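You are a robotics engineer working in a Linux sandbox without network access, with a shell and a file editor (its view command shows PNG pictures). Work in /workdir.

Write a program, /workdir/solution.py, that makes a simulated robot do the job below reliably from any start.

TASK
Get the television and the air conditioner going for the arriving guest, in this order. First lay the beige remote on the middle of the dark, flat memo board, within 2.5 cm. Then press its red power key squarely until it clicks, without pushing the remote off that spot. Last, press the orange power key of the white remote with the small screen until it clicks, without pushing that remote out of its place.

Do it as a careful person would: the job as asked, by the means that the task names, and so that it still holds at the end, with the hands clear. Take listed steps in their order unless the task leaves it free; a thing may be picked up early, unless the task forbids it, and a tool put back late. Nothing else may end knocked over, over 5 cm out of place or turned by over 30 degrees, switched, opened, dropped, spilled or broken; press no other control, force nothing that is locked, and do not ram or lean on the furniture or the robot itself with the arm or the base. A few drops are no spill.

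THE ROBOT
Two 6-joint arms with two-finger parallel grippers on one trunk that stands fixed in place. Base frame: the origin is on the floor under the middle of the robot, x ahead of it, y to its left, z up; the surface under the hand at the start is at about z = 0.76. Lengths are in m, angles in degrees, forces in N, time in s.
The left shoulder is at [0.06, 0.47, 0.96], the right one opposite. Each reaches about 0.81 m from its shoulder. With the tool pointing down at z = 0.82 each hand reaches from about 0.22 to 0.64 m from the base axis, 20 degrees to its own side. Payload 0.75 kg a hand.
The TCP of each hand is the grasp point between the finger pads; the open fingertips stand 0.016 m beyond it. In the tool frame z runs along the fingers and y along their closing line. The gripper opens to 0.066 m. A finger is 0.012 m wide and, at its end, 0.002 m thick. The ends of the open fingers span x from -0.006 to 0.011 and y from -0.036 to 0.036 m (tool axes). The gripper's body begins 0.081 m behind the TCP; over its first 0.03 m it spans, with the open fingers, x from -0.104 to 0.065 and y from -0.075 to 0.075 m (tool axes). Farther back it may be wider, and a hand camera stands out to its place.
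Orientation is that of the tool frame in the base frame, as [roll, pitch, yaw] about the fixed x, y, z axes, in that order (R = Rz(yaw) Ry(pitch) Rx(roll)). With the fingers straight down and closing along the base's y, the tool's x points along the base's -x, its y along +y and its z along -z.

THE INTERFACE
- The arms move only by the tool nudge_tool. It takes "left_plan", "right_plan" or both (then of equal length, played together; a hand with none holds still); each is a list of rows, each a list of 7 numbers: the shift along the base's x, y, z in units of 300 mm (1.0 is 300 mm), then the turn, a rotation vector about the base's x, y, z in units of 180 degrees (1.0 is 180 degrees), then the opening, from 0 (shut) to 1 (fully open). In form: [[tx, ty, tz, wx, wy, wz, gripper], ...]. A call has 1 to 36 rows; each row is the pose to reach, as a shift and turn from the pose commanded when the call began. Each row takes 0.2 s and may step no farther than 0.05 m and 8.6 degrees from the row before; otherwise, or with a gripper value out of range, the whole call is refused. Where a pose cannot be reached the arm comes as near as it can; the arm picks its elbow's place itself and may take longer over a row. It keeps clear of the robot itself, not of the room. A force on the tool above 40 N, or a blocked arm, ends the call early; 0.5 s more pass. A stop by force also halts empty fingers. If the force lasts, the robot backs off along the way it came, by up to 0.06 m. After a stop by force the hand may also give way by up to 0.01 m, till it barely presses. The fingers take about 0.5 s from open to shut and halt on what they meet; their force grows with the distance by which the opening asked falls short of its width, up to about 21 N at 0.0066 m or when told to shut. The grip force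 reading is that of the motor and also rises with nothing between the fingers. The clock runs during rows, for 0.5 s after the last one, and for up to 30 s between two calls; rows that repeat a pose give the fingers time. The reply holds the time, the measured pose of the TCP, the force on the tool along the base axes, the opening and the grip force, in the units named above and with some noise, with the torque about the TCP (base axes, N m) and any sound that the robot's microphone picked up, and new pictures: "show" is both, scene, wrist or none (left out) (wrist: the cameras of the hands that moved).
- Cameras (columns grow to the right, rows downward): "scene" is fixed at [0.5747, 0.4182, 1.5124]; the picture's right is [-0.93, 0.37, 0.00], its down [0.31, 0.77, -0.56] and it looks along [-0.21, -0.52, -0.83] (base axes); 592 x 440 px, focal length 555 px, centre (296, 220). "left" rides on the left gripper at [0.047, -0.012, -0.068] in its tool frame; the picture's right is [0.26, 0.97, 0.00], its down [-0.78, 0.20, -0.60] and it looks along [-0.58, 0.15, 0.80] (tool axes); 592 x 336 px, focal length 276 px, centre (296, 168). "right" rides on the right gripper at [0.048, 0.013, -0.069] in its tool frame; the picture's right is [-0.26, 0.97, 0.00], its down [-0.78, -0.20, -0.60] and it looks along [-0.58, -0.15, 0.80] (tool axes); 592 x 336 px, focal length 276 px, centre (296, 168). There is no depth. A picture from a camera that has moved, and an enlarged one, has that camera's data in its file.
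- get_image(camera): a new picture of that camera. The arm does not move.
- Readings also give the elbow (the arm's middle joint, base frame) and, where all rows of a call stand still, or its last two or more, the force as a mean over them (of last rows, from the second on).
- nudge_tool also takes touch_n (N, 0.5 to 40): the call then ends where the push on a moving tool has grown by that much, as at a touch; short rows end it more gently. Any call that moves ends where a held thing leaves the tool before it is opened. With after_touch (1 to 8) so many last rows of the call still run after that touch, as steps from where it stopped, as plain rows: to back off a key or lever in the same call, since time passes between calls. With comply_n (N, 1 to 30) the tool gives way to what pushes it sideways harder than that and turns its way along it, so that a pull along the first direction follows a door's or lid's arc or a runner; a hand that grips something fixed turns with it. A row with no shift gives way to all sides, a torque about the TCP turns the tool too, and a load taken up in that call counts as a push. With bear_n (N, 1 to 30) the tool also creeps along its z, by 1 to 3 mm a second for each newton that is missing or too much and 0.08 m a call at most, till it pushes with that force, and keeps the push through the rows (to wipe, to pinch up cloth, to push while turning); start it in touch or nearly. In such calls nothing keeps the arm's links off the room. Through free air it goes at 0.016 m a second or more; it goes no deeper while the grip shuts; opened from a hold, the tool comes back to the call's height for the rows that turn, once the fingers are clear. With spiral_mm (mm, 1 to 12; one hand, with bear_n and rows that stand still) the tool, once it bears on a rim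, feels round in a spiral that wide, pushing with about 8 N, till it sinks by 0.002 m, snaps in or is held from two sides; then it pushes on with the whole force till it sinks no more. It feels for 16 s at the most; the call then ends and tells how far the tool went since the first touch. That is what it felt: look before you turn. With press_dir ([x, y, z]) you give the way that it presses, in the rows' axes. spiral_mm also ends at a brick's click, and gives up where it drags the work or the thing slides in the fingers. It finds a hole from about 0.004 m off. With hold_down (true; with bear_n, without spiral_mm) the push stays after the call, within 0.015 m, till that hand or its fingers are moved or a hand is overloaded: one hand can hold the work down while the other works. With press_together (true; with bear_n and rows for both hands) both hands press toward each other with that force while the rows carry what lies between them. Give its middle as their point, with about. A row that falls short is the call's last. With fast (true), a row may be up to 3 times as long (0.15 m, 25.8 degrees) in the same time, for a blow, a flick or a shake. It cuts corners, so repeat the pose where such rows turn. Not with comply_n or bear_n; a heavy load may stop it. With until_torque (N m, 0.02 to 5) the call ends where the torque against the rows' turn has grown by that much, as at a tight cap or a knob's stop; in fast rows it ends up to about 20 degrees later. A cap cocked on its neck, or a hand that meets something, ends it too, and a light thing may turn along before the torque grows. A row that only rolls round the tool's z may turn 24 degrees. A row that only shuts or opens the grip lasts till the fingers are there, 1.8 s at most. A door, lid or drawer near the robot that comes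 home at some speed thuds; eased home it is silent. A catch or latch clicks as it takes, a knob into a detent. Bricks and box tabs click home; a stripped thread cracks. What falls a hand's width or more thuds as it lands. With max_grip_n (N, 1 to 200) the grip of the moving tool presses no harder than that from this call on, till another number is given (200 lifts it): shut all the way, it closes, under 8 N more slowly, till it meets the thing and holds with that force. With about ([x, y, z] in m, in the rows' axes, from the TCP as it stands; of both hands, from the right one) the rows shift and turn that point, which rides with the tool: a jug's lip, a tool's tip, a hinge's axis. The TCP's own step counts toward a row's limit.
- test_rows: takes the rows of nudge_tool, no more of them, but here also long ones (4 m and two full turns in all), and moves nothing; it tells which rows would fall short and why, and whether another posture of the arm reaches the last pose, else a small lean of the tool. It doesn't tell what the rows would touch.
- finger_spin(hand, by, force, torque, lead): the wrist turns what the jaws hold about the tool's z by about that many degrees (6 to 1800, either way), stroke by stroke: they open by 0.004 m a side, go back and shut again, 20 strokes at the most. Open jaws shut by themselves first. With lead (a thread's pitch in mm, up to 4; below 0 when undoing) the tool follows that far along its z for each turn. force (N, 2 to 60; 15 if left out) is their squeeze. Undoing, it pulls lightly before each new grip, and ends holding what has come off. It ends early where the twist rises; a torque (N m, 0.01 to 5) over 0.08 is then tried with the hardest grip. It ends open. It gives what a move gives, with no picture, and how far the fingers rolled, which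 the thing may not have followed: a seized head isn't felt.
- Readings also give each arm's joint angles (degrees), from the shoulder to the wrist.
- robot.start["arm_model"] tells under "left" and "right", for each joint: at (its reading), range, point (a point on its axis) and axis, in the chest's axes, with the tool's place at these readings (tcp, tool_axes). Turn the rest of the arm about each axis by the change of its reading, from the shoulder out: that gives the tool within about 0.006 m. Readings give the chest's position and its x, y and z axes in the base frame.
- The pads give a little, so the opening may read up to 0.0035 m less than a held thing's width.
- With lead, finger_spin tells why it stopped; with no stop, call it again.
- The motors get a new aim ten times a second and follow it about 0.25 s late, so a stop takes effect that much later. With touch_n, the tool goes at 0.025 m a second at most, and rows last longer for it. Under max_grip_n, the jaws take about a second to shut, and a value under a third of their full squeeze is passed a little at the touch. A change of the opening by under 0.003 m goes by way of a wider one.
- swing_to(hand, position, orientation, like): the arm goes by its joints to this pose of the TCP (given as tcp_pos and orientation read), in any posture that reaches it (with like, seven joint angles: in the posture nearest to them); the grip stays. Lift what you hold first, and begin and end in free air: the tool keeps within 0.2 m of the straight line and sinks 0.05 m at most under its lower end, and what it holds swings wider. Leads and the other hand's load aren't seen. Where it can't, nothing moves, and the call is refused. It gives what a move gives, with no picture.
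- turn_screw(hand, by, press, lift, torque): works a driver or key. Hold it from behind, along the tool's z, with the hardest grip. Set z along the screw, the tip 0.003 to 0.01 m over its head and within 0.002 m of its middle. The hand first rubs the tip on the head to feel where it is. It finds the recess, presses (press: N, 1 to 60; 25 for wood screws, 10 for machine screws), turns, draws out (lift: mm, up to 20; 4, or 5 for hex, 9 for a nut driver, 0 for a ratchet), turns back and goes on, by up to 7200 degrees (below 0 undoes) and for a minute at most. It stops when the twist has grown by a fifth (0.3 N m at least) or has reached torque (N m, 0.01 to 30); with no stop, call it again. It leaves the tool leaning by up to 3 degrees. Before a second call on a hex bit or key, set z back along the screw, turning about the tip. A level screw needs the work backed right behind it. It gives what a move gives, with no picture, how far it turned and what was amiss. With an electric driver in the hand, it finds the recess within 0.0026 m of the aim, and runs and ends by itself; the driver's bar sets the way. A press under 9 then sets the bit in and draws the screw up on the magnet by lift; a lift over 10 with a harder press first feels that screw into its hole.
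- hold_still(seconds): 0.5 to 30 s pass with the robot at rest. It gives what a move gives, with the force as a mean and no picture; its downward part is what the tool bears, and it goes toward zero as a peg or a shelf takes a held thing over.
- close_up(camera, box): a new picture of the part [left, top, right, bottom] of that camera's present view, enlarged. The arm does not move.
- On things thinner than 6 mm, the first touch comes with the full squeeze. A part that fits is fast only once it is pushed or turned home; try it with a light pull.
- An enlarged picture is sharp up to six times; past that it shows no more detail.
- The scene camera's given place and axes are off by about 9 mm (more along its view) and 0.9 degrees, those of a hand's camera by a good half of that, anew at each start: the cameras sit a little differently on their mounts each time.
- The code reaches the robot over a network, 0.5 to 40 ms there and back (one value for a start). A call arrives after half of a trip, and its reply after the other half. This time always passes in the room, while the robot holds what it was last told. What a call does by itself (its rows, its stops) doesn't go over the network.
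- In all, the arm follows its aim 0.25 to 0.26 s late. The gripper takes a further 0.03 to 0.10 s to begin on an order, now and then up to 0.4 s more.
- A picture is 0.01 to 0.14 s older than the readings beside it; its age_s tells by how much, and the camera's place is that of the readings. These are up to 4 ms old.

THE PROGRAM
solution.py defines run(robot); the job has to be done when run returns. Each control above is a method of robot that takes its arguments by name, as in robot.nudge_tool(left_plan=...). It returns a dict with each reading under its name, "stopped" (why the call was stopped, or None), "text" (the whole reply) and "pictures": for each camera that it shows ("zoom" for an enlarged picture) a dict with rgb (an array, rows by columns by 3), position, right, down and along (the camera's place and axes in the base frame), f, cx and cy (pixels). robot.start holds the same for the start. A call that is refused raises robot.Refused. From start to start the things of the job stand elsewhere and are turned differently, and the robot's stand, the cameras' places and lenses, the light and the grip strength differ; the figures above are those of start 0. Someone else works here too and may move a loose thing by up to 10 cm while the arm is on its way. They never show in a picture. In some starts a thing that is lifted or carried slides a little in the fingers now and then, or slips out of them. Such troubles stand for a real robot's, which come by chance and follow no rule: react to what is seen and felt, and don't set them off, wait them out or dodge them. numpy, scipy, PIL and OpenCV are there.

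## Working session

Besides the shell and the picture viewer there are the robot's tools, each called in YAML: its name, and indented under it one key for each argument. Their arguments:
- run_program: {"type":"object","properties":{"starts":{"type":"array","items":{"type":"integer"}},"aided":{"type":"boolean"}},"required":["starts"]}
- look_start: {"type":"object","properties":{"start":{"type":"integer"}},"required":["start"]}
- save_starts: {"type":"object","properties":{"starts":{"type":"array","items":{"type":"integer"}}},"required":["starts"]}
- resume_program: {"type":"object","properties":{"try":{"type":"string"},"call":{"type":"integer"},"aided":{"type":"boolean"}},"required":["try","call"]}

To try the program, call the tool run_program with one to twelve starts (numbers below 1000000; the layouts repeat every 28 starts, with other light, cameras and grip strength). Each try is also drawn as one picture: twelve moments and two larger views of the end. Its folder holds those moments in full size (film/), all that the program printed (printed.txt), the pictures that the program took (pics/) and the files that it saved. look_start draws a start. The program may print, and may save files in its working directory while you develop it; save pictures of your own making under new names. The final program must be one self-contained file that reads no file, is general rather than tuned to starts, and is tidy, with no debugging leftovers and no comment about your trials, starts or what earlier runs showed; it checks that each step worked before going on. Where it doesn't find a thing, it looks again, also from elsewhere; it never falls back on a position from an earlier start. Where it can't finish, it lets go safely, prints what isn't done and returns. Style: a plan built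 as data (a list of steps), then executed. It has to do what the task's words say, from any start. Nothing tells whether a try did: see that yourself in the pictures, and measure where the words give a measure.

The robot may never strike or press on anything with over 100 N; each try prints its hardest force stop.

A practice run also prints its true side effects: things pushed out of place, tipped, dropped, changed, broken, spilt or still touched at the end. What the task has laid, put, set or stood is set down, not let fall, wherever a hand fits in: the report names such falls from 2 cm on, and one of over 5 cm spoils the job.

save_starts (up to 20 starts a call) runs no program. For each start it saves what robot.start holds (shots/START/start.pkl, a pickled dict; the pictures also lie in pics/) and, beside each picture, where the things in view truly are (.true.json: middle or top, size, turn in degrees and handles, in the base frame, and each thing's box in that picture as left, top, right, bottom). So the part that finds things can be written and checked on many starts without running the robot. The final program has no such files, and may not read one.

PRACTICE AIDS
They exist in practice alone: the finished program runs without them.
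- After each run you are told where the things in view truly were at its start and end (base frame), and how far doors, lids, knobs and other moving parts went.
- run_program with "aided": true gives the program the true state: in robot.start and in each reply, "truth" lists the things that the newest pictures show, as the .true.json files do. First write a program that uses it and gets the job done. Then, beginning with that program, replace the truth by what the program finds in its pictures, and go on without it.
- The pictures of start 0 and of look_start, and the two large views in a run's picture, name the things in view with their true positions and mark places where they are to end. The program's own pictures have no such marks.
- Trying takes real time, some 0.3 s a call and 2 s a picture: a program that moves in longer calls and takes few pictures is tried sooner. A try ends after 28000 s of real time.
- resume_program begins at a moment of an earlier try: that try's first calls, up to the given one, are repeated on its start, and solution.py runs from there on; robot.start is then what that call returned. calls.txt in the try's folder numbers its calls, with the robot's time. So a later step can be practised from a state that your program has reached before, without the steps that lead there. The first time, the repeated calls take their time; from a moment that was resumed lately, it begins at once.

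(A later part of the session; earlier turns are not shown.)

View /workdir/dev/m1.png

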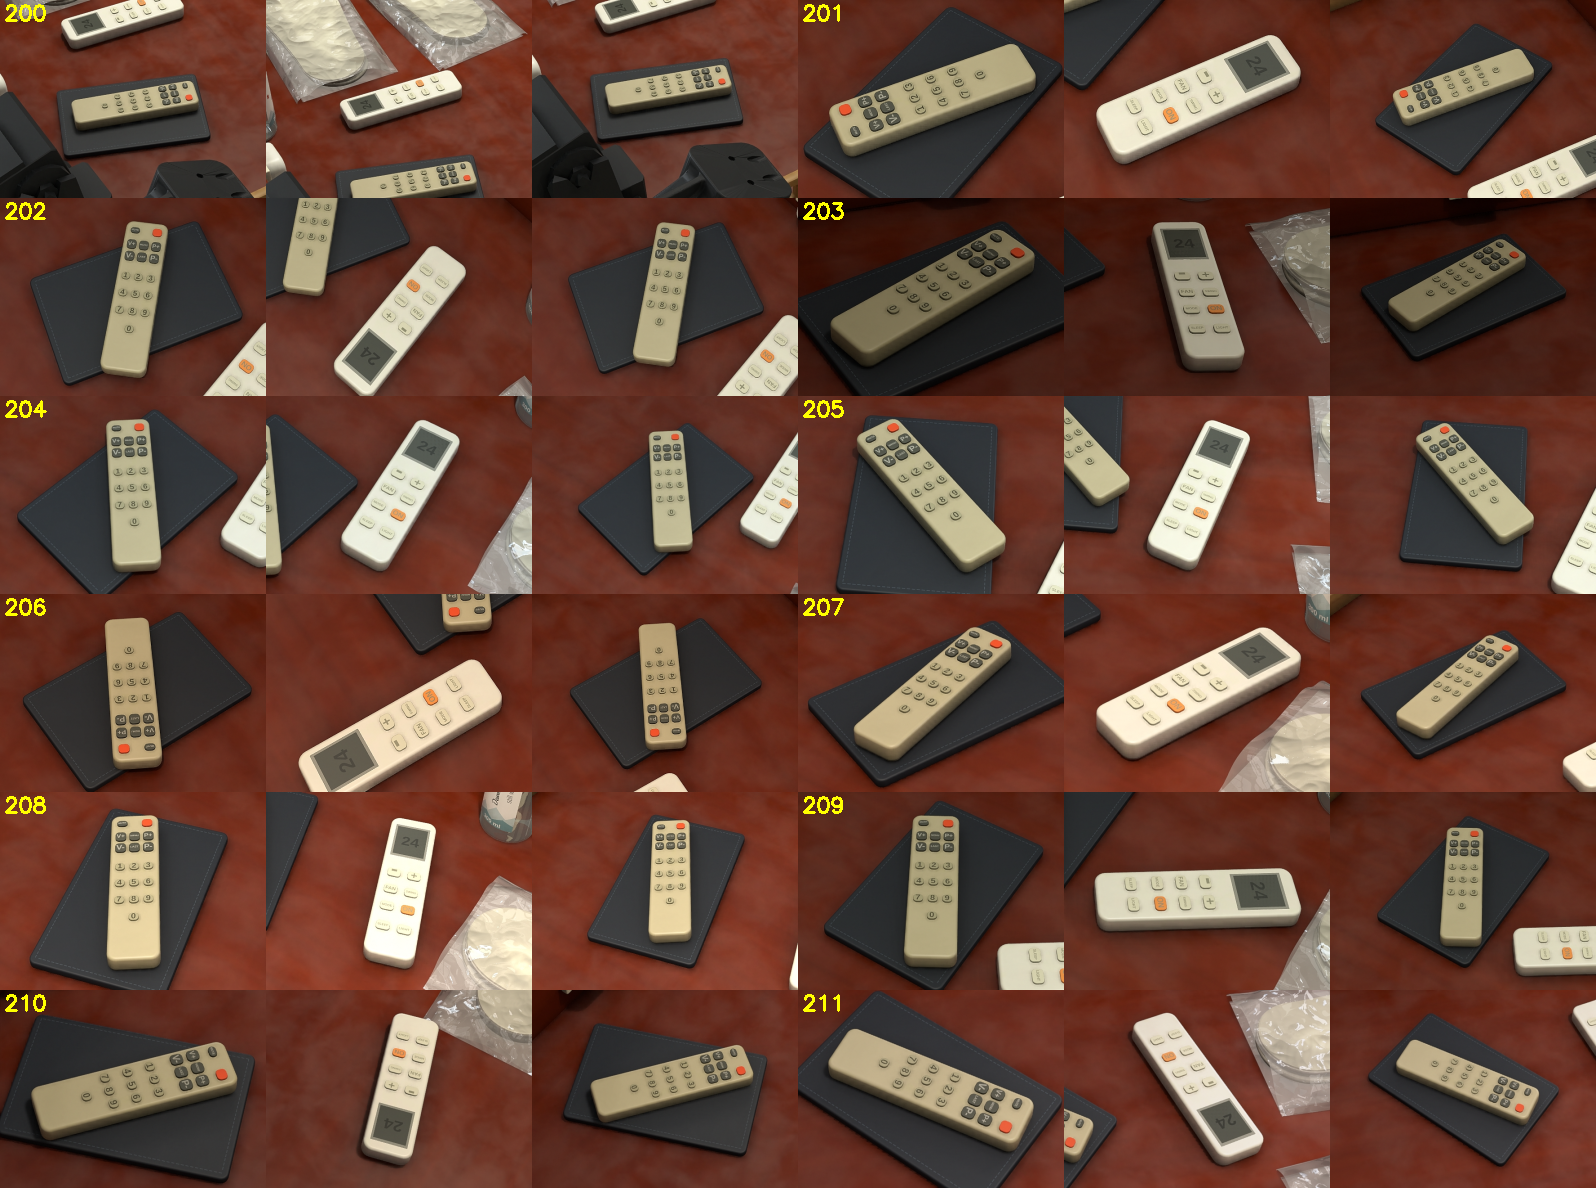

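run_program:
  starts: [212,213,214,215,216,217,218,219]
  aided: false

```text
start 212: the program ran to its end; ended at 220 s after 105 calls; force stops 0; side effects: none; picture: runs/030_start212/film.png
truly, at the start (base frame, m): TV remote middle [0.579, -0.153, 0.768], turned 90.0 degrees; memo board middle [0.428, -0.001, 0.764], turned -73.0 degrees; air conditioner power key middle [0.656, 0.138, 0.778], slid to -0.0 (shut 0.0, open 0.002); air conditioner remote middle [0.635, 0.114, 0.769], turned 121.0 degrees; lid middle [0.35, 0.22, 0.931], turned 70.0 degrees; night light middle [0.315, 0.06, 0.835], turned 90.0 degrees; water bottle middle [0.35, 0.22, 0.847], turned 70.0 degrees; lid middle [0.345, 0.29, 0.931], turned 85.0 degrees; water bottle middle [0.345, 0.29, 0.847], turned 85.0 degrees; lid middle [0.35, 0.36, 0.931], turned 100.0 degrees; water bottle middle [0.35, 0.36, 0.847], turned 100.0 degrees; lid middle [0.345, 0.43, 0.931], turned 115.0 degrees; channel down key middle [0.615, -0.164, 0.776], slid to -0.0 (shut 0.0, open 0.002); wooden tray middle [0.46, -0.415, 0.791], turned 90.0 degrees; last channel key middle [0.615, -0.153, 0.776], slid to -0.0 (shut 0.0, open 0.002); volume down key middle [0.615, -0.141, 0.776], slid to -0.0 (shut 0.0, open 0.002)
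truly, at the end (base frame, m): TV remote middle [0.438, 0.002, 0.775], turned 147.0 degrees; memo board middle [0.428, -0.001, 0.764], turned -73.0 degrees; TV power key middle [0.481, 0.05, 0.784], slid to -0.0 (shut 0.0, open 0.002); air conditioner power key middle [0.657, 0.137, 0.778], slid to -0.0 (shut 0.0, open 0.002); air conditioner remote middle [0.636, 0.114, 0.769], turned 121.0 degrees; lid middle [0.345, 0.43, 0.931], turned 115.0 degrees; lid middle [0.35, 0.36, 0.931], turned 100.0 degrees; lid middle [0.345, 0.29, 0.931], turned 85.0 degrees; lid middle [0.355, 0.54, 0.867], turned 90.0 degrees; water bottle middle [0.345, 0.43, 0.847], turned 115.0 degrees; water bottle middle [0.35, 0.36, 0.847], turned 100.0 degrees; lid middle [0.35, 0.22, 0.931], turned 70.0 degrees; water bottle middle [0.345, 0.29, 0.847], turned 85.0 degrees; water bottle middle [0.35, 0.22, 0.847], turned 70.0 degrees; wooden tray middle [0.46, -0.415, 0.791], turned 90.0 degrees
truly, parts that move: air conditioner power key slides from 0 (shut) to 2 (open) mm: -0 at the start, -0 to 1.5 on the way, -0 at the end; channel down key slides from 0 (shut) to 2 (open) mm: -0 at the start, -0 to -0 on the way, -0 at the end; last channel key slides from 0 (shut) to 2 (open) mm: -0 at the start, -0 to -0 on the way, -0 at the end; volume down key slides from 0 (shut) to 2 (open) mm: -0 at the start, -0 to -0 on the way, -0 at the end; warmer key slides from 0 (shut) to 2 (open) mm: -0 at the start, -0 to -0 on the way, -0 at the end; cooler key slides from 0 (shut) to 2 (open) mm: -0 at the start, -0 to -0 on the way, -0 at the end; swing key slides from 0 (shut) to 2 (open) mm: -0 at the start, -0 to -0 on the way, -0 at the end; TV power key slides from 0 (shut) to 2 (open)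 mm: -0 at the start, -0 to 1.5 on the way, -0 at the end
Next: align the hands with the scene camera
Next: lay the beige remote on the middle of the memo board
Next: press the red power key of the beige remote
Next: press the orange power key of the white remote
Done: the beige remote lies on the memo board and both power keys have clicked.

start 213: the program ran to its end; ended at 284 s after 138 calls; force stops 0; side effects: none; picture: runs/030_start213/film.png
truly, at the start (base frame, m): TV remote middle [0.517, -0.195, 0.768], turned 90.0 degrees; memo board middle [0.44, -0.048, 0.764], turned -59.0 degrees; TV power key middle [0.58, -0.206, 0.776], slid to -0.0 (shut 0.0, open 0.002); air conditioner power key middle [0.596, 0.044, 0.778], slid to -0.0 (shut 0.0, open 0.002); air conditioner remote middle [0.619, 0.022, 0.769], turned -151.0 degrees; lid middle [0.35, 0.17, 0.931], turned 70.0 degrees; lid middle [0.345, 0.24, 0.931], turned 85.0 degrees; night light middle [0.315, 0.01, 0.835], turned 90.0 degrees; water bottle middle [0.35, 0.17, 0.847], turned 70.0 degrees; lid middle [0.35, 0.31, 0.931], turned 100.0 degrees; water bottle middle [0.345, 0.24, 0.847], turned 85.0 degrees; lid middle [0.345, 0.38, 0.931], turned 115.0 degrees; water bottle middle [0.35, 0.31, 0.847], turned 100.0 degrees; volume down key middle [0.553, -0.184, 0.776], slid to -0.0 (shut 0.0, open 0.002); last channel key middle [0.553, -0.195, 0.776], slid to -0.0 (shut 0.0, open 0.002); channel down key middle [0.553, -0.207, 0.776], slid to -0.0 (shut 0.0, open 0.002)
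truly, at the end (base frame, m): TV remote middle [0.441, -0.044, 0.775], turned -49.0 degrees; memo board middle [0.44, -0.048, 0.764], turned -59.0 degrees; TV power key middle [0.387, -0.078, 0.784], slid to -0.0 (shut 0.0, open 0.002); air conditioner power key middle [0.597, 0.043, 0.778], slid to -0.0 (shut 0.0, open 0.002); air conditioner remote middle [0.619, 0.022, 0.769], turned -151.0 degrees; lid middle [0.345, 0.38, 0.931], turned 115.0 degrees; lid middle [0.355, 0.49, 0.867], turned 90.0 degrees; lid middle [0.35, 0.31, 0.931], turned 100.0 degrees; water bottle middle [0.345, 0.38, 0.847], turned 115.0 degrees; lid middle [0.345, 0.24, 0.931], turned 85.0 degrees; tea tin middle [0.355, 0.49, 0.816], turned 90.0 degrees; water bottle middle [0.35, 0.31, 0.847], turned 100.0 degrees; lid middle [0.35, 0.17, 0.931], turned 70.0 degrees; water bottle middle [0.345, 0.24, 0.847], turned 85.0 degrees; mug middle [0.42, 0.62, 0.807], turned 60.0 degrees; wooden tray middle [0.46, -0.465, 0.791], turned 90.0 degrees
truly, parts that move: TV power key slides from 0 (shut) to 2 (open) mm: -0 at the start, -0 to 1.5 on the way, -0 at the end; air conditioner power key slides from 0 (shut) to 2 (open) mm: -0 at the start, -0 to 1.5 on the way, -0 at the end; volume down key slides from 0 (shut) to 2 (open) mm: -0 at the start, -0 to -0 on the way, -0 at the end; last channel key slides from 0 (shut) to 2 (open) mm: -0 at the start, -0 to -0 on the way, -0 at the end; channel down key slides from 0 (shut) to 2 (open) mm: -0 at the start, -0 to -0 on the way, -0 at the end; display light key slides from 0 (shut) to 2 (open) mm: -0 at the start, -0 to -0 on the way, -0 at the end; TV remote key 7 slides from 0 (shut) to 2 (open) mm: -0 at the start, -0 to -0 on the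 way, -0 at the end; TV remote key 8 slides from 0 (shut) to 2 (open) mm: -0 at the start, -0 to -0 on the way, -0 at the end
Next: align the hands with the scene camera
Next: lay the beige remote on the middle of the memo board
Setback: the right arm was stopped: stopped in row 5 (right hand): the held thing left the tool; the commanded pose is now the measured one
Next: lay the beige remote on the middle of the memo board
Next: press the red power key of the beige remote
Next: press the orange power key of the white remote
Done: the beige remote lies on the memo board and both power keys have clicked.

start 214: the program ran to its end; ended at 311 s after 156 calls; force stops 0; side effects: none; picture: runs/030_start214/film.png
truly, at the start (base frame, m): TV remote middle [0.49, -0.1, 0.768], turned 90.0 degrees; memo board middle [0.52, 0.017, 0.764], turned 83.0 degrees; air conditioner power key middle [0.531, 0.209, 0.778], slid to -0.0 (shut 0.0, open 0.002); air conditioner remote middle [0.502, 0.196, 0.769], turned 97.0 degrees; lid middle [0.35, 0.22, 0.931], turned 70.0 degrees; lid middle [0.345, 0.29, 0.931], turned 85.0 degrees; water bottle middle [0.35, 0.22, 0.847], turned 70.0 degrees; lid middle [0.35, 0.36, 0.931], turned 100.0 degrees; water bottle middle [0.345, 0.29, 0.847], turned 85.0 degrees; night light middle [0.315, 0.06, 0.835], turned 90.0 degrees; TV remote key 0 middle [0.454, -0.1, 0.776], slid to -0.0 (shut 0.0, open 0.002); TV remote key 8 middle [0.471, -0.1, 0.776], slid to -0.0 (shut 0.0, open 0.002); TV remote key 7 middle [0.471, -0.089, 0.776], slid to -0.0 (shut 0.0, open 0.002); water bottle middle [0.35, 0.36, 0.847], turned 100.0 degrees; warmer key middle [0.493, 0.204, 0.778], slid to -0.0 (shut 0.0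, open 0.002); cooler key middle [0.495, 0.186, 0.778], slid to -0.0 (shut 0.0, open 0.002)
truly, at the end (base frame, m): TV remote middle [0.517, 0.026, 0.775], turned -56.0 degrees; memo board middle [0.52, 0.017, 0.764], turned 83.0 degrees; TV power key middle [0.458, 0.0, 0.784], slid to -0.0 (shut 0.0, open 0.002); air conditioner power key middle [0.531, 0.209, 0.778], slid to -0.0 (shut 0.0, open 0.002); air conditioner remote middle [0.502, 0.196, 0.769], turned 97.0 degrees; lid middle [0.345, 0.29, 0.931], turned 85.0 degrees; lid middle [0.35, 0.22, 0.931], turned 70.0 degrees; water bottle middle [0.345, 0.29, 0.847], turned 85.0 degrees; water bottle middle [0.35, 0.22, 0.847], turned 70.0 degrees; wooden tray middle [0.46, -0.415, 0.791], turned 90.0 degrees
truly, parts that move: air conditioner power key slides from 0 (shut) to 2 (open) mm: -0 at the start, -0 to 1.5 on the way, -0 at the end; TV remote key 0 slides from 0 (shut) to 2 (open) mm: -0 at the start, -0 to -0 on the way, -0 at the end; TV remote key 8 slides from 0 (shut) to 2 (open) mm: -0 at the start, -0 to -0 on the way, -0 at the end; TV remote key 7 slides from 0 (shut) to 2 (open) mm: -0 at the start, -0 to -0 on the way, -0 at the end; warmer key slides from 0 (shut) to 2 (open) mm: -0 at the start, -0 to -0 on the way, -0 at the end; cooler key slides from 0 (shut) to 2 (open) mm: -0 at the start, -0 to -0 on the way, -0 at the end; swing key slides from 0 (shut) to 2 (open) mm: -0 at the start, -0 to -0 on the way, -0 at the end; fan speed key slides from 0 (shut) to 2 (open) mm: -0 at the start, -0 to -0 on the way, -0 at the end
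Next: align the hands with the scene camera
Next: lay the beige remote on the middle of the memo board
Next: lay the beige remote on the middle of the memo board
Next: press the red power key of the beige remote
Next: press the orange power key of the white remote
Done: the beige remote lies on the memo board and both power keys have clicked.

start 215: the program ran to its end; ended at 236 s after 110 calls; force stops 0; side effects: none; picture: runs/030_start215/film.png
truly, at the start (base frame, m): TV remote middle [0.448, -0.185, 0.768], turned 90.0 degrees; memo board middle [0.596, -0.059, 0.764], turned -81.0 degrees; TV power key middle [0.511, -0.196, 0.776], slid to -0.0 (shut 0.0, open 0.002); air conditioner power key middle [0.536, 0.081, 0.778], slid to -0.0 (shut 0.0, open 0.002); air conditioner remote middle [0.507, 0.069, 0.769], turned 95.0 degrees; lid middle [0.35, 0.17, 0.931], turned 70.0 degrees; night light middle [0.315, 0.01, 0.835], turned 90.0 degrees; water bottle middle [0.35, 0.17, 0.847], turned 70.0 degrees; lid middle [0.345, 0.24, 0.931], turned 85.0 degrees; water bottle middle [0.345, 0.24, 0.847], turned 85.0 degrees; warmer key middle [0.498, 0.078, 0.778], slid to -0.0 (shut 0.0, open 0.002); cooler key middle [0.5, 0.059, 0.778], slid to -0.0 (shut 0.0, open 0.002); lid middle [0.35, 0.31, 0.931], turned 100.0 degrees; swing key middle [0.517, 0.079, 0.778], slid to -0.0 (shut 0.0, open 0.002); fan speed key middle [0.519, 0.061, 0.778], slid to -0.0 (shut 0.0, open 0.002); mode key middle [0.538, 0.062, 0.778], slid to -0.0 (shut 0.0, open 0.002)
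truly, at the end (base frame, m): TV remote middle [0.598, -0.057, 0.775], turned -41.0 degrees; memo board middle [0.596, -0.059, 0.764], turned -81.0 degrees; TV power key middle [0.549, -0.097, 0.784], slid to -0.0 (shut 0.0, open 0.002); air conditioner power key middle [0.537, 0.081, 0.778], slid to -0.0 (shut 0.0, open 0.002); air conditioner remote middle [0.508, 0.069, 0.769], turned 95.0 degrees; lid middle [0.35, 0.31, 0.931], turned 100.0 degrees; water bottle middle [0.345, 0.38, 0.847], turned 115.0 degrees; lid middle [0.345, 0.24, 0.931], turned 85.0 degrees; water bottle middle [0.35, 0.31, 0.847], turned 100.0 degrees; lid middle [0.35, 0.17, 0.931], turned 70.0 degrees; water bottle middle [0.345, 0.24, 0.847], turned 85.0 degrees; wooden tray middle [0.46, -0.465, 0.791], turned 90.0 degrees; water bottle middle [0.35, 0.17, 0.847], turned 70.0 degrees
truly, parts that move: TV power key slides from 0 (shut) to 2 (open) mm: -0 at the start, -0 to 1.5 on the way, -0 at the end; air conditioner power key slides from 0 (shut) to 2 (open) mm: -0 at the start, -0 to 1.5 on the way, -0 at the end; warmer key slides from 0 (shut) to 2 (open) mm: -0 at the start, -0 to -0 on the way, -0 at the end; cooler key slides from 0 (shut) to 2 (open) mm: -0 at the start, -0 to -0 on the way, -0 at the end; swing key slides from 0 (shut) to 2 (open) mm: -0 at the start, -0 to -0 on the way, -0 at the end; fan speed key slides from 0 (shut) to 2 (open) mm: -0 at the start, -0 to -0 on the way, -0 at the end; mode key slides from 0 (shut) to 2 (open) mm: -0 at the start, -0 to -0 on the way, -0 at the end; TV remote key 1 slides from 0 (shut) to 2 (open) mm: -0 at the start, -0 to -0 on the way, -0 at the end
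Next: align the hands with the scene camera
Next: lay the beige remote on the middle of the memo board
Next: press the red power key of the beige remote
Next: press the orange power key of the white remote
Done: the beige remote lies on the memo board and both power keys have clicked.

start 216: the program ran to its end; ended at 241 s after 107 calls; force stops 0; side effects: none; picture: runs/030_start216/film.png
truly, at the start (base frame, m): TV remote middle [0.612, -0.141, 0.768], turned 90.0 degrees; memo board middle [0.432, 0.014, 0.764], turned -99.0 degrees; TV power key middle [0.675, -0.151, 0.776], slid to -0.0 (shut 0.0, open 0.002); air conditioner power key middle [0.605, 0.128, 0.778], slid to -0.0 (shut 0.0, open 0.002); air conditioner remote middle [0.611, 0.097, 0.769], turned 173.0 degrees; lid middle [0.35, 0.22, 0.931], turned 70.0 degrees; lid middle [0.345, 0.29, 0.931], turned 85.0 degrees; night light middle [0.315, 0.06, 0.835], turned 90.0 degrees; water bottle middle [0.35, 0.22, 0.847], turned 70.0 degrees; water bottle middle [0.345, 0.29, 0.847], turned 85.0 degrees; lid middle [0.35, 0.36, 0.931], turned 100.0 degrees; water bottle middle [0.35, 0.36, 0.847], turned 100.0 degrees; lid middle [0.345, 0.43, 0.931], turned 115.0 degrees; water bottle middle [0.345, 0.43, 0.847], turned 115.0 degrees; wooden tray middle [0.46, -0.415, 0.791], turned 90.0 degrees; swing key middle [0.603, 0.109, 0.778], slid to -0.0 (shut 0.0, open 0.002)
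truly, at the end (base frame, m): TV remote middle [0.436, 0.011, 0.775], turned 140.0 degrees; memo board middle [0.432, 0.014, 0.764], turned -99.0 degrees; TV power key middle [0.484, 0.052, 0.784], slid to -0.0 (shut 0.0, open 0.002); air conditioner power key middle [0.606, 0.128, 0.778], slid to -0.0 (shut 0.0, open 0.002); air conditioner remote middle [0.612, 0.097, 0.769], turned 173.0 degrees; lid middle [0.345, 0.43, 0.931], turned 115.0 degrees; lid middle [0.35, 0.36, 0.931], turned 100.0 degrees; lid middle [0.345, 0.29, 0.931], turned 85.0 degrees; lid middle [0.355, 0.54, 0.867], turned 90.0 degrees; water bottle middle [0.345, 0.43, 0.847], turned 115.0 degrees; water bottle middle [0.35, 0.36, 0.847], turned 100.0 degrees; lid middle [0.35, 0.22, 0.931], turned 70.0 degrees; tea tin middle [0.355, 0.54, 0.816], turned 90.0 degrees; water bottle middle [0.345, 0.29, 0.847], turned 85.0 degrees; water bottle middle [0.35, 0.22, 0.847], turned 70.0 degrees; mug middle [0.42, 0.67, 0.807], turned 60.0 degrees
truly, parts that move: TV power key slides from 0 (shut) to 2 (open) mm: -0 at the start, -0 to 1.5 on the way, -0 at the end; air conditioner power key slides from 0 (shut) to 2 (open) mm: -0 at the start, -0 to 1.5 on the way, -0 at the end; swing key slides from 0 (shut) to 2 (open) mm: -0 at the start, -0 to -0 on the way, -0 at the end; warmer key slides from 0 (shut) to 2 (open) mm: -0 at the start, -0 to -0 on the way, -0 at the end; TV remote key 0 slides from 0 (shut) to 2 (open) mm: -0 at the start, -0 to -0 on the way, -0 at the end; TV remote key 9 slides from 0 (shut) to 2 (open) mm: -0 at the start, -0 to -0 on the way, -0 at the end; volume down key slides from 0 (shut) to 2 (open) mm: -0 at the start, -0 to -0 on the way, -0 at the end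; last channel key slides from 0 (shut) to 2 (open) mm: -0 at the start, -0 to -0 on the way, -0 at the end
Next: align the hands with the scene camera
Next: lay the beige remote on the middle of the memo board
Next: press the red power key of the beige remote
Next: press the orange power key of the white remote
Done: the beige remote lies on the memo board and both power keys have clicked.

start 217: the program ran to its end; ended at 847 s after 393 calls; force stops 0; side effects: none; picture: runs/030_start217/film.png
truly, at the start (base frame, m): TV remote middle [0.582, -0.163, 0.768], turned 90.0 degrees; memo board middle [0.53, -0.018, 0.764], turned 99.0 degrees; TV power key middle [0.645, -0.173, 0.776], slid to -0.0 (shut 0.0, open 0.002); air conditioner power key middle [0.567, 0.12, 0.778], slid to -0.0 (shut 0.0, open 0.002); air conditioner remote middle [0.574, 0.151, 0.769], turned -30.0 degrees; night light middle [0.365, 0.06, 0.835], turned 90.0 degrees; lid middle [0.4, 0.22, 0.931], turned 70.0 degrees; lid middle [0.395, 0.29, 0.931], turned 85.0 degrees; water bottle middle [0.4, 0.22, 0.847], turned 70.0 degrees; water bottle middle [0.395, 0.29, 0.847], turned 85.0 degrees; sleep key middle [0.54, 0.112, 0.778], slid to -0.0 (shut 0.0, open 0.002); mode key middle [0.551, 0.13, 0.778], slid to -0.0 (shut 0.0, open 0.002); display light key middle [0.557, 0.102, 0.778], slid to -0.0 (shut 0.0, open 0.002); fan speed key middle [0.56, 0.146, 0.778], slid to -0.0 (shut 0.0, open 0.002); swing key middle [0.577, 0.137, 0.778], slid to -0.0 (shut 0.0, open 0.002); cooler key middle [0.57, 0.163, 0.778], slid to -0.0 (shut 0.0, open 0.002)
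truly, at the end (base frame, m): TV remote middle [0.522, -0.054, 0.775], turned -118.0 degrees; memo board middle [0.532, -0.042, 0.764], turned 96.0 degrees; TV power key middle [0.471, -0.015, 0.784], slid to -0.0 (shut 0.0, open 0.002); air conditioner power key middle [0.567, 0.12, 0.778], slid to -0.0 (shut 0.0, open 0.002); air conditioner remote middle [0.574, 0.151, 0.769], turned -30.0 degrees; lid middle [0.395, 0.29, 0.931], turned 85.0 degrees; water bottle middle [0.4, 0.36, 0.847], turned 100.0 degrees; lid middle [0.4, 0.22, 0.931], turned 70.0 degrees; water bottle middle [0.395, 0.29, 0.847], turned 85.0 degrees; water bottle middle [0.4, 0.22, 0.847], turned 70.0 degrees
truly, parts that move: TV power key slides from 0 (shut) to 2 (open) mm: -0 at the start, -0 to 1.5 on the way, -0 at the end; air conditioner power key slides from 0 (shut) to 2 (open) mm: -0 at the start, -0 to -0 on the way, -0 at the end; sleep key slides from 0 (shut) to 2 (open) mm: -0 at the start, -0 to -0 on the way, -0 at the end; mode key slides from 0 (shut) to 2 (open) mm: -0 at the start, -0 to -0 on the way, -0 at the end; display light key slides from 0 (shut) to 2 (open) mm: -0 at the start, -0 to -0 on the way, -0 at the end; fan speed key slides from 0 (shut) to 2 (open) mm: -0 at the start, -0 to -0 on the way, -0 at the end; swing key slides from 0 (shut) to 2 (open) mm: -0 at the start, -0 to -0 on the way, -0 at the end; cooler key slides from 0 (shut) to 2 (open) mm: -0 at the start, -0 to -0 on the way, -0 at the end
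Next: align the hands with the scene camera
Next: lay the beige remote on the middle of the memo board
Next: press the red power key of the beige remote
Next: press the red power key of the beige remote
Next: align the hands with the scene camera
Setback: the right hand doesn't find the memo board
Next: align the hands with the scene camera
Setback: the right hand doesn't find the memo board
Next: align the hands with the scene camera
Setback: the right hand doesn't find the memo board
Next: align the hands with the scene camera
Setback: the right hand doesn't find the memo board
Next: align the hands with the scene camera
Setback: the right hand doesn't find the memo board
Next: align the hands with the scene camera
Setback: the right hand doesn't find the memo board
Next: align the hands with the scene camera
Setback: the right hand doesn't find the memo board
Next: align the hands with the scene camera
Setback: the right hand doesn't find the memo board
Next: align the hands with the scene camera
Setback: the right hand doesn't find the memo board
Next: align the hands with the scene camera
Next: press the red power key of the beige remote
Next: align the hands with the scene camera
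Setback: the right hand doesn't find the memo board
Next: align the hands with the scene camera
Setback: the right hand doesn't find the memo board
Next: align the hands with the scene camera
Setback: the right hand doesn't find the memo board
Next: align the hands with the scene camera
Setback: the right hand doesn't find the memo board
Next: align the hands with the scene camera
Setback: the right hand doesn't find the memo board
Next: align the hands with the scene camera
Setback: the right hand doesn't find the memo board
Next: align the hands with the scene camera
Setback: the right hand doesn't find the memo board
Next: align the hands with the scene camera
Next: lay the beige remote on the middle of the memo board
Not done: lay the beige remote on the middle of the memo board; press the red power key of the beige remote; press the orange power key of the white remote

start 218: the program ran to its end; ended at 226 s after 106 calls; force stops 0; side effects: none; picture: runs/030_start218/film.png
truly, at the start (base frame, m): TV remote middle [0.619, -0.129, 0.768], turned 90.0 degrees; memo board middle [0.504, -0.04, 0.764], turned -89.0 degrees; TV power key middle [0.682, -0.14, 0.776], slid to -0.0 (shut 0.0, open 0.002); air conditioner power key middle [0.432, 0.167, 0.778], slid to -0.0 (shut 0.0, open 0.002); air conditioner remote middle [0.436, 0.136, 0.769], turned 170.0 degrees; lid middle [0.35, 0.22, 0.931], turned 70.0 degrees; lid middle [0.345, 0.29, 0.931], turned 85.0 degrees; water bottle middle [0.35, 0.22, 0.847], turned 70.0 degrees; water bottle middle [0.345, 0.29, 0.847], turned 85.0 degrees; lid middle [0.35, 0.36, 0.931], turned 100.0 degrees; display light key middle [0.436, 0.188, 0.778], slid to -0.0 (shut 0.0, open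 0.002); sleep key middle [0.454, 0.185, 0.778], slid to -0.0 (shut 0.0, open 0.002); swing key middle [0.429, 0.148, 0.778], slid to -0.0 (shut 0.0, open 0.002); mode key middle [0.451, 0.164, 0.778], slid to -0.0 (shut 0.0, open 0.002); fan speed key middle [0.447, 0.145, 0.778], slid to -0.0 (shut 0.0, open 0.002); warmer key middle [0.425, 0.13, 0.778], slid to -0.0 (shut 0.0, open 0.002)
truly, at the end (base frame, m): TV remote middle [0.509, -0.039, 0.775], turned 71.0 degrees; memo board middle [0.504, -0.04, 0.764], turned -89.0 degrees; TV power key middle [0.565, -0.069, 0.784], slid to -0.0 (shut 0.0, open 0.002); air conditioner power key middle [0.433, 0.167, 0.778], slid to -0.0 (shut 0.0, open 0.002); air conditioner remote middle [0.437, 0.136, 0.769], turned 170.0 degrees; lid middle [0.35, 0.36, 0.931], turned 100.0 degrees; lid middle [0.345, 0.29, 0.931], turned 85.0 degrees; water bottle middle [0.345, 0.43, 0.847], turned 115.0 degrees; water bottle middle [0.35, 0.36, 0.847], turned 100.0 degrees; lid middle [0.35, 0.22, 0.931], turned 70.0 degrees; water bottle middle [0.345, 0.29, 0.847], turned 85.0 degrees; water bottle middle [0.35, 0.22, 0.847], turned 70.0 degrees; wooden tray middle [0.46, -0.415, 0.791], turned 90.0 degrees; plain slipper middle [0.499, 0.39, 0.775]
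truly, parts that move: TV power key slides from 0 (shut) to 2 (open) mm: -0 at the start, -0 to 1.5 on the way, -0 at the end; air conditioner power key slides from 0 (shut) to 2 (open) mm: -0 at the start, -0 to 1.5 on the way, -0 at the end; display light key slides from 0 (shut) to 2 (open) mm: -0 at the start, -0 to -0 on the way, -0 at the end; sleep key slides from 0 (shut) to 2 (open) mm: -0 at the start, -0 to -0 on the way, -0 at the end; swing key slides from 0 (shut) to 2 (open) mm: -0 at the start, -0 to -0 on the way, -0 at the end; mode key slides from 0 (shut) to 2 (open) mm: -0 at the start, -0 to -0 on the way, -0 at the end; fan speed key slides from 0 (shut) to 2 (open) mm: -0 at the start, -0 to -0 on the way, -0 at the end; warmer key slides from 0 (shut) to 2 (open) mm: -0 at the start, -0 to -0 on the way, -0 at the end
Next: align the hands with the scene camera
Next: lay the beige remote on the middle of the memo board
Next: press the red power key of the beige remote
Next: press the orange power key of the white remote
Done: the beige remote lies on the memo board and both power keys have clicked.

start 219: the program ran to its end; ended at 300 s after 145 calls; force stops 0; side effects: none; picture: runs/030_start219/film.png
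truly, at the start (base frame, m): TV remote middle [0.539, -0.173, 0.768], turned 90.0 degrees; memo board middle [0.511, 0.007, 0.764], turned -179.0 degrees; air conditioner power key middle [0.455, 0.153, 0.778], slid to -0.0 (shut 0.0, open 0.002); air conditioner remote middle [0.486, 0.157, 0.769], turned -100.0 degrees; lid middle [0.35, 0.22, 0.931], turned 70.0 degrees; lid middle [0.345, 0.29, 0.931], turned 85.0 degrees; TV remote key 0 middle [0.503, -0.173, 0.776], slid to -0.0 (shut 0.0, open 0.002); water bottle middle [0.35, 0.22, 0.847], turned 70.0 degrees; night light middle [0.315, 0.06, 0.835], turned 90.0 degrees; TV remote key 8 middle [0.52, -0.173, 0.776], slid to -0.0 (shut 0.0, open 0.002); TV remote key 9 middle [0.52, -0.184, 0.776], slid to -0.0 (shut 0.0, open 0.002); TV remote key 7 middle [0.52, -0.161, 0.776], slid to -0.0 (shut 0.0, open 0.002); lid middle [0.35, 0.36, 0.931], turned 100.0 degrees; water bottle middle [0.345, 0.29, 0.847], turned 85.0 degrees; last channel key middle [0.575, -0.173, 0.776], slid to -0.0 (shut 0.0, open 0.002); channel down key middle [0.575, -0.184, 0.776], slid to -0.0 (shut 0.0, open 0.002)
truly, at the end (base frame, m): TV remote middle [0.506, 0.003, 0.775], turned 170.0 degrees; memo board middle [0.511, 0.007, 0.764], turned -179.0 degrees; TV power key middle [0.528, 0.063, 0.784], slid to -0.0 (shut 0.0, open 0.002); air conditioner power key middle [0.455, 0.153, 0.778], slid to -0.0 (shut 0.0, open 0.002); air conditioner remote middle [0.486, 0.157, 0.769], turned -100.0 degrees; lid middle [0.345, 0.29, 0.931], turned 85.0 degrees; water bottle middle [0.35, 0.36, 0.847], turned 100.0 degrees; lid middle [0.35, 0.22, 0.931], turned 70.0 degrees; water bottle middle [0.345, 0.29, 0.847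], turned 85.0 degrees; water bottle middle [0.35, 0.22, 0.847], turned 70.0 degrees; wooden tray middle [0.46, -0.415, 0.791], turned 90.0 degrees; plain slipper middle [0.499, 0.39, 0.775]
truly, parts that move: air conditioner power key slides from 0 (shut) to 2 (open) mm: -0 at the start, -0 to 1.5 on the way, -0 at the end; TV remote key 0 slides from 0 (shut) to 2 (open) mm: -0 at the start, -0 to -0 on the way, -0 at the end; TV remote key 8 slides from 0 (shut) to 2 (open) mm: -0 at the start, -0 to -0 on the way, -0 at the end; TV remote key 9 slides from 0 (shut) to 2 (open) mm: -0 at the start, -0 to -0 on the way, -0 at the end; TV remote key 7 slides from 0 (shut) to 2 (open) mm: -0 at the start, -0 to -0 on the way, -0 at the end; last channel key slides from 0 (shut) to 2 (open) mm: -0 at the start, -0 to -0 on the way, -0 at the end; channel down key slides from 0 (shut) to 2 (open) mm: -0 at the start, -0 to -0 on the way, -0 at the end; display light key slides from 0 (shut) to 2 (open) mm: -0 at the start, -0 to -0 on the way, -0 at the end
Next: align the hands with the scene camera
Next: lay the beige remote on the middle of the memo board
Next: lay the beige remote on the middle of the memo board
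Next: press the red power key of the beige remote
Next: press the orange power key of the white remote
Done: the beige remote lies on the memo board and both power keys have clicked.
```

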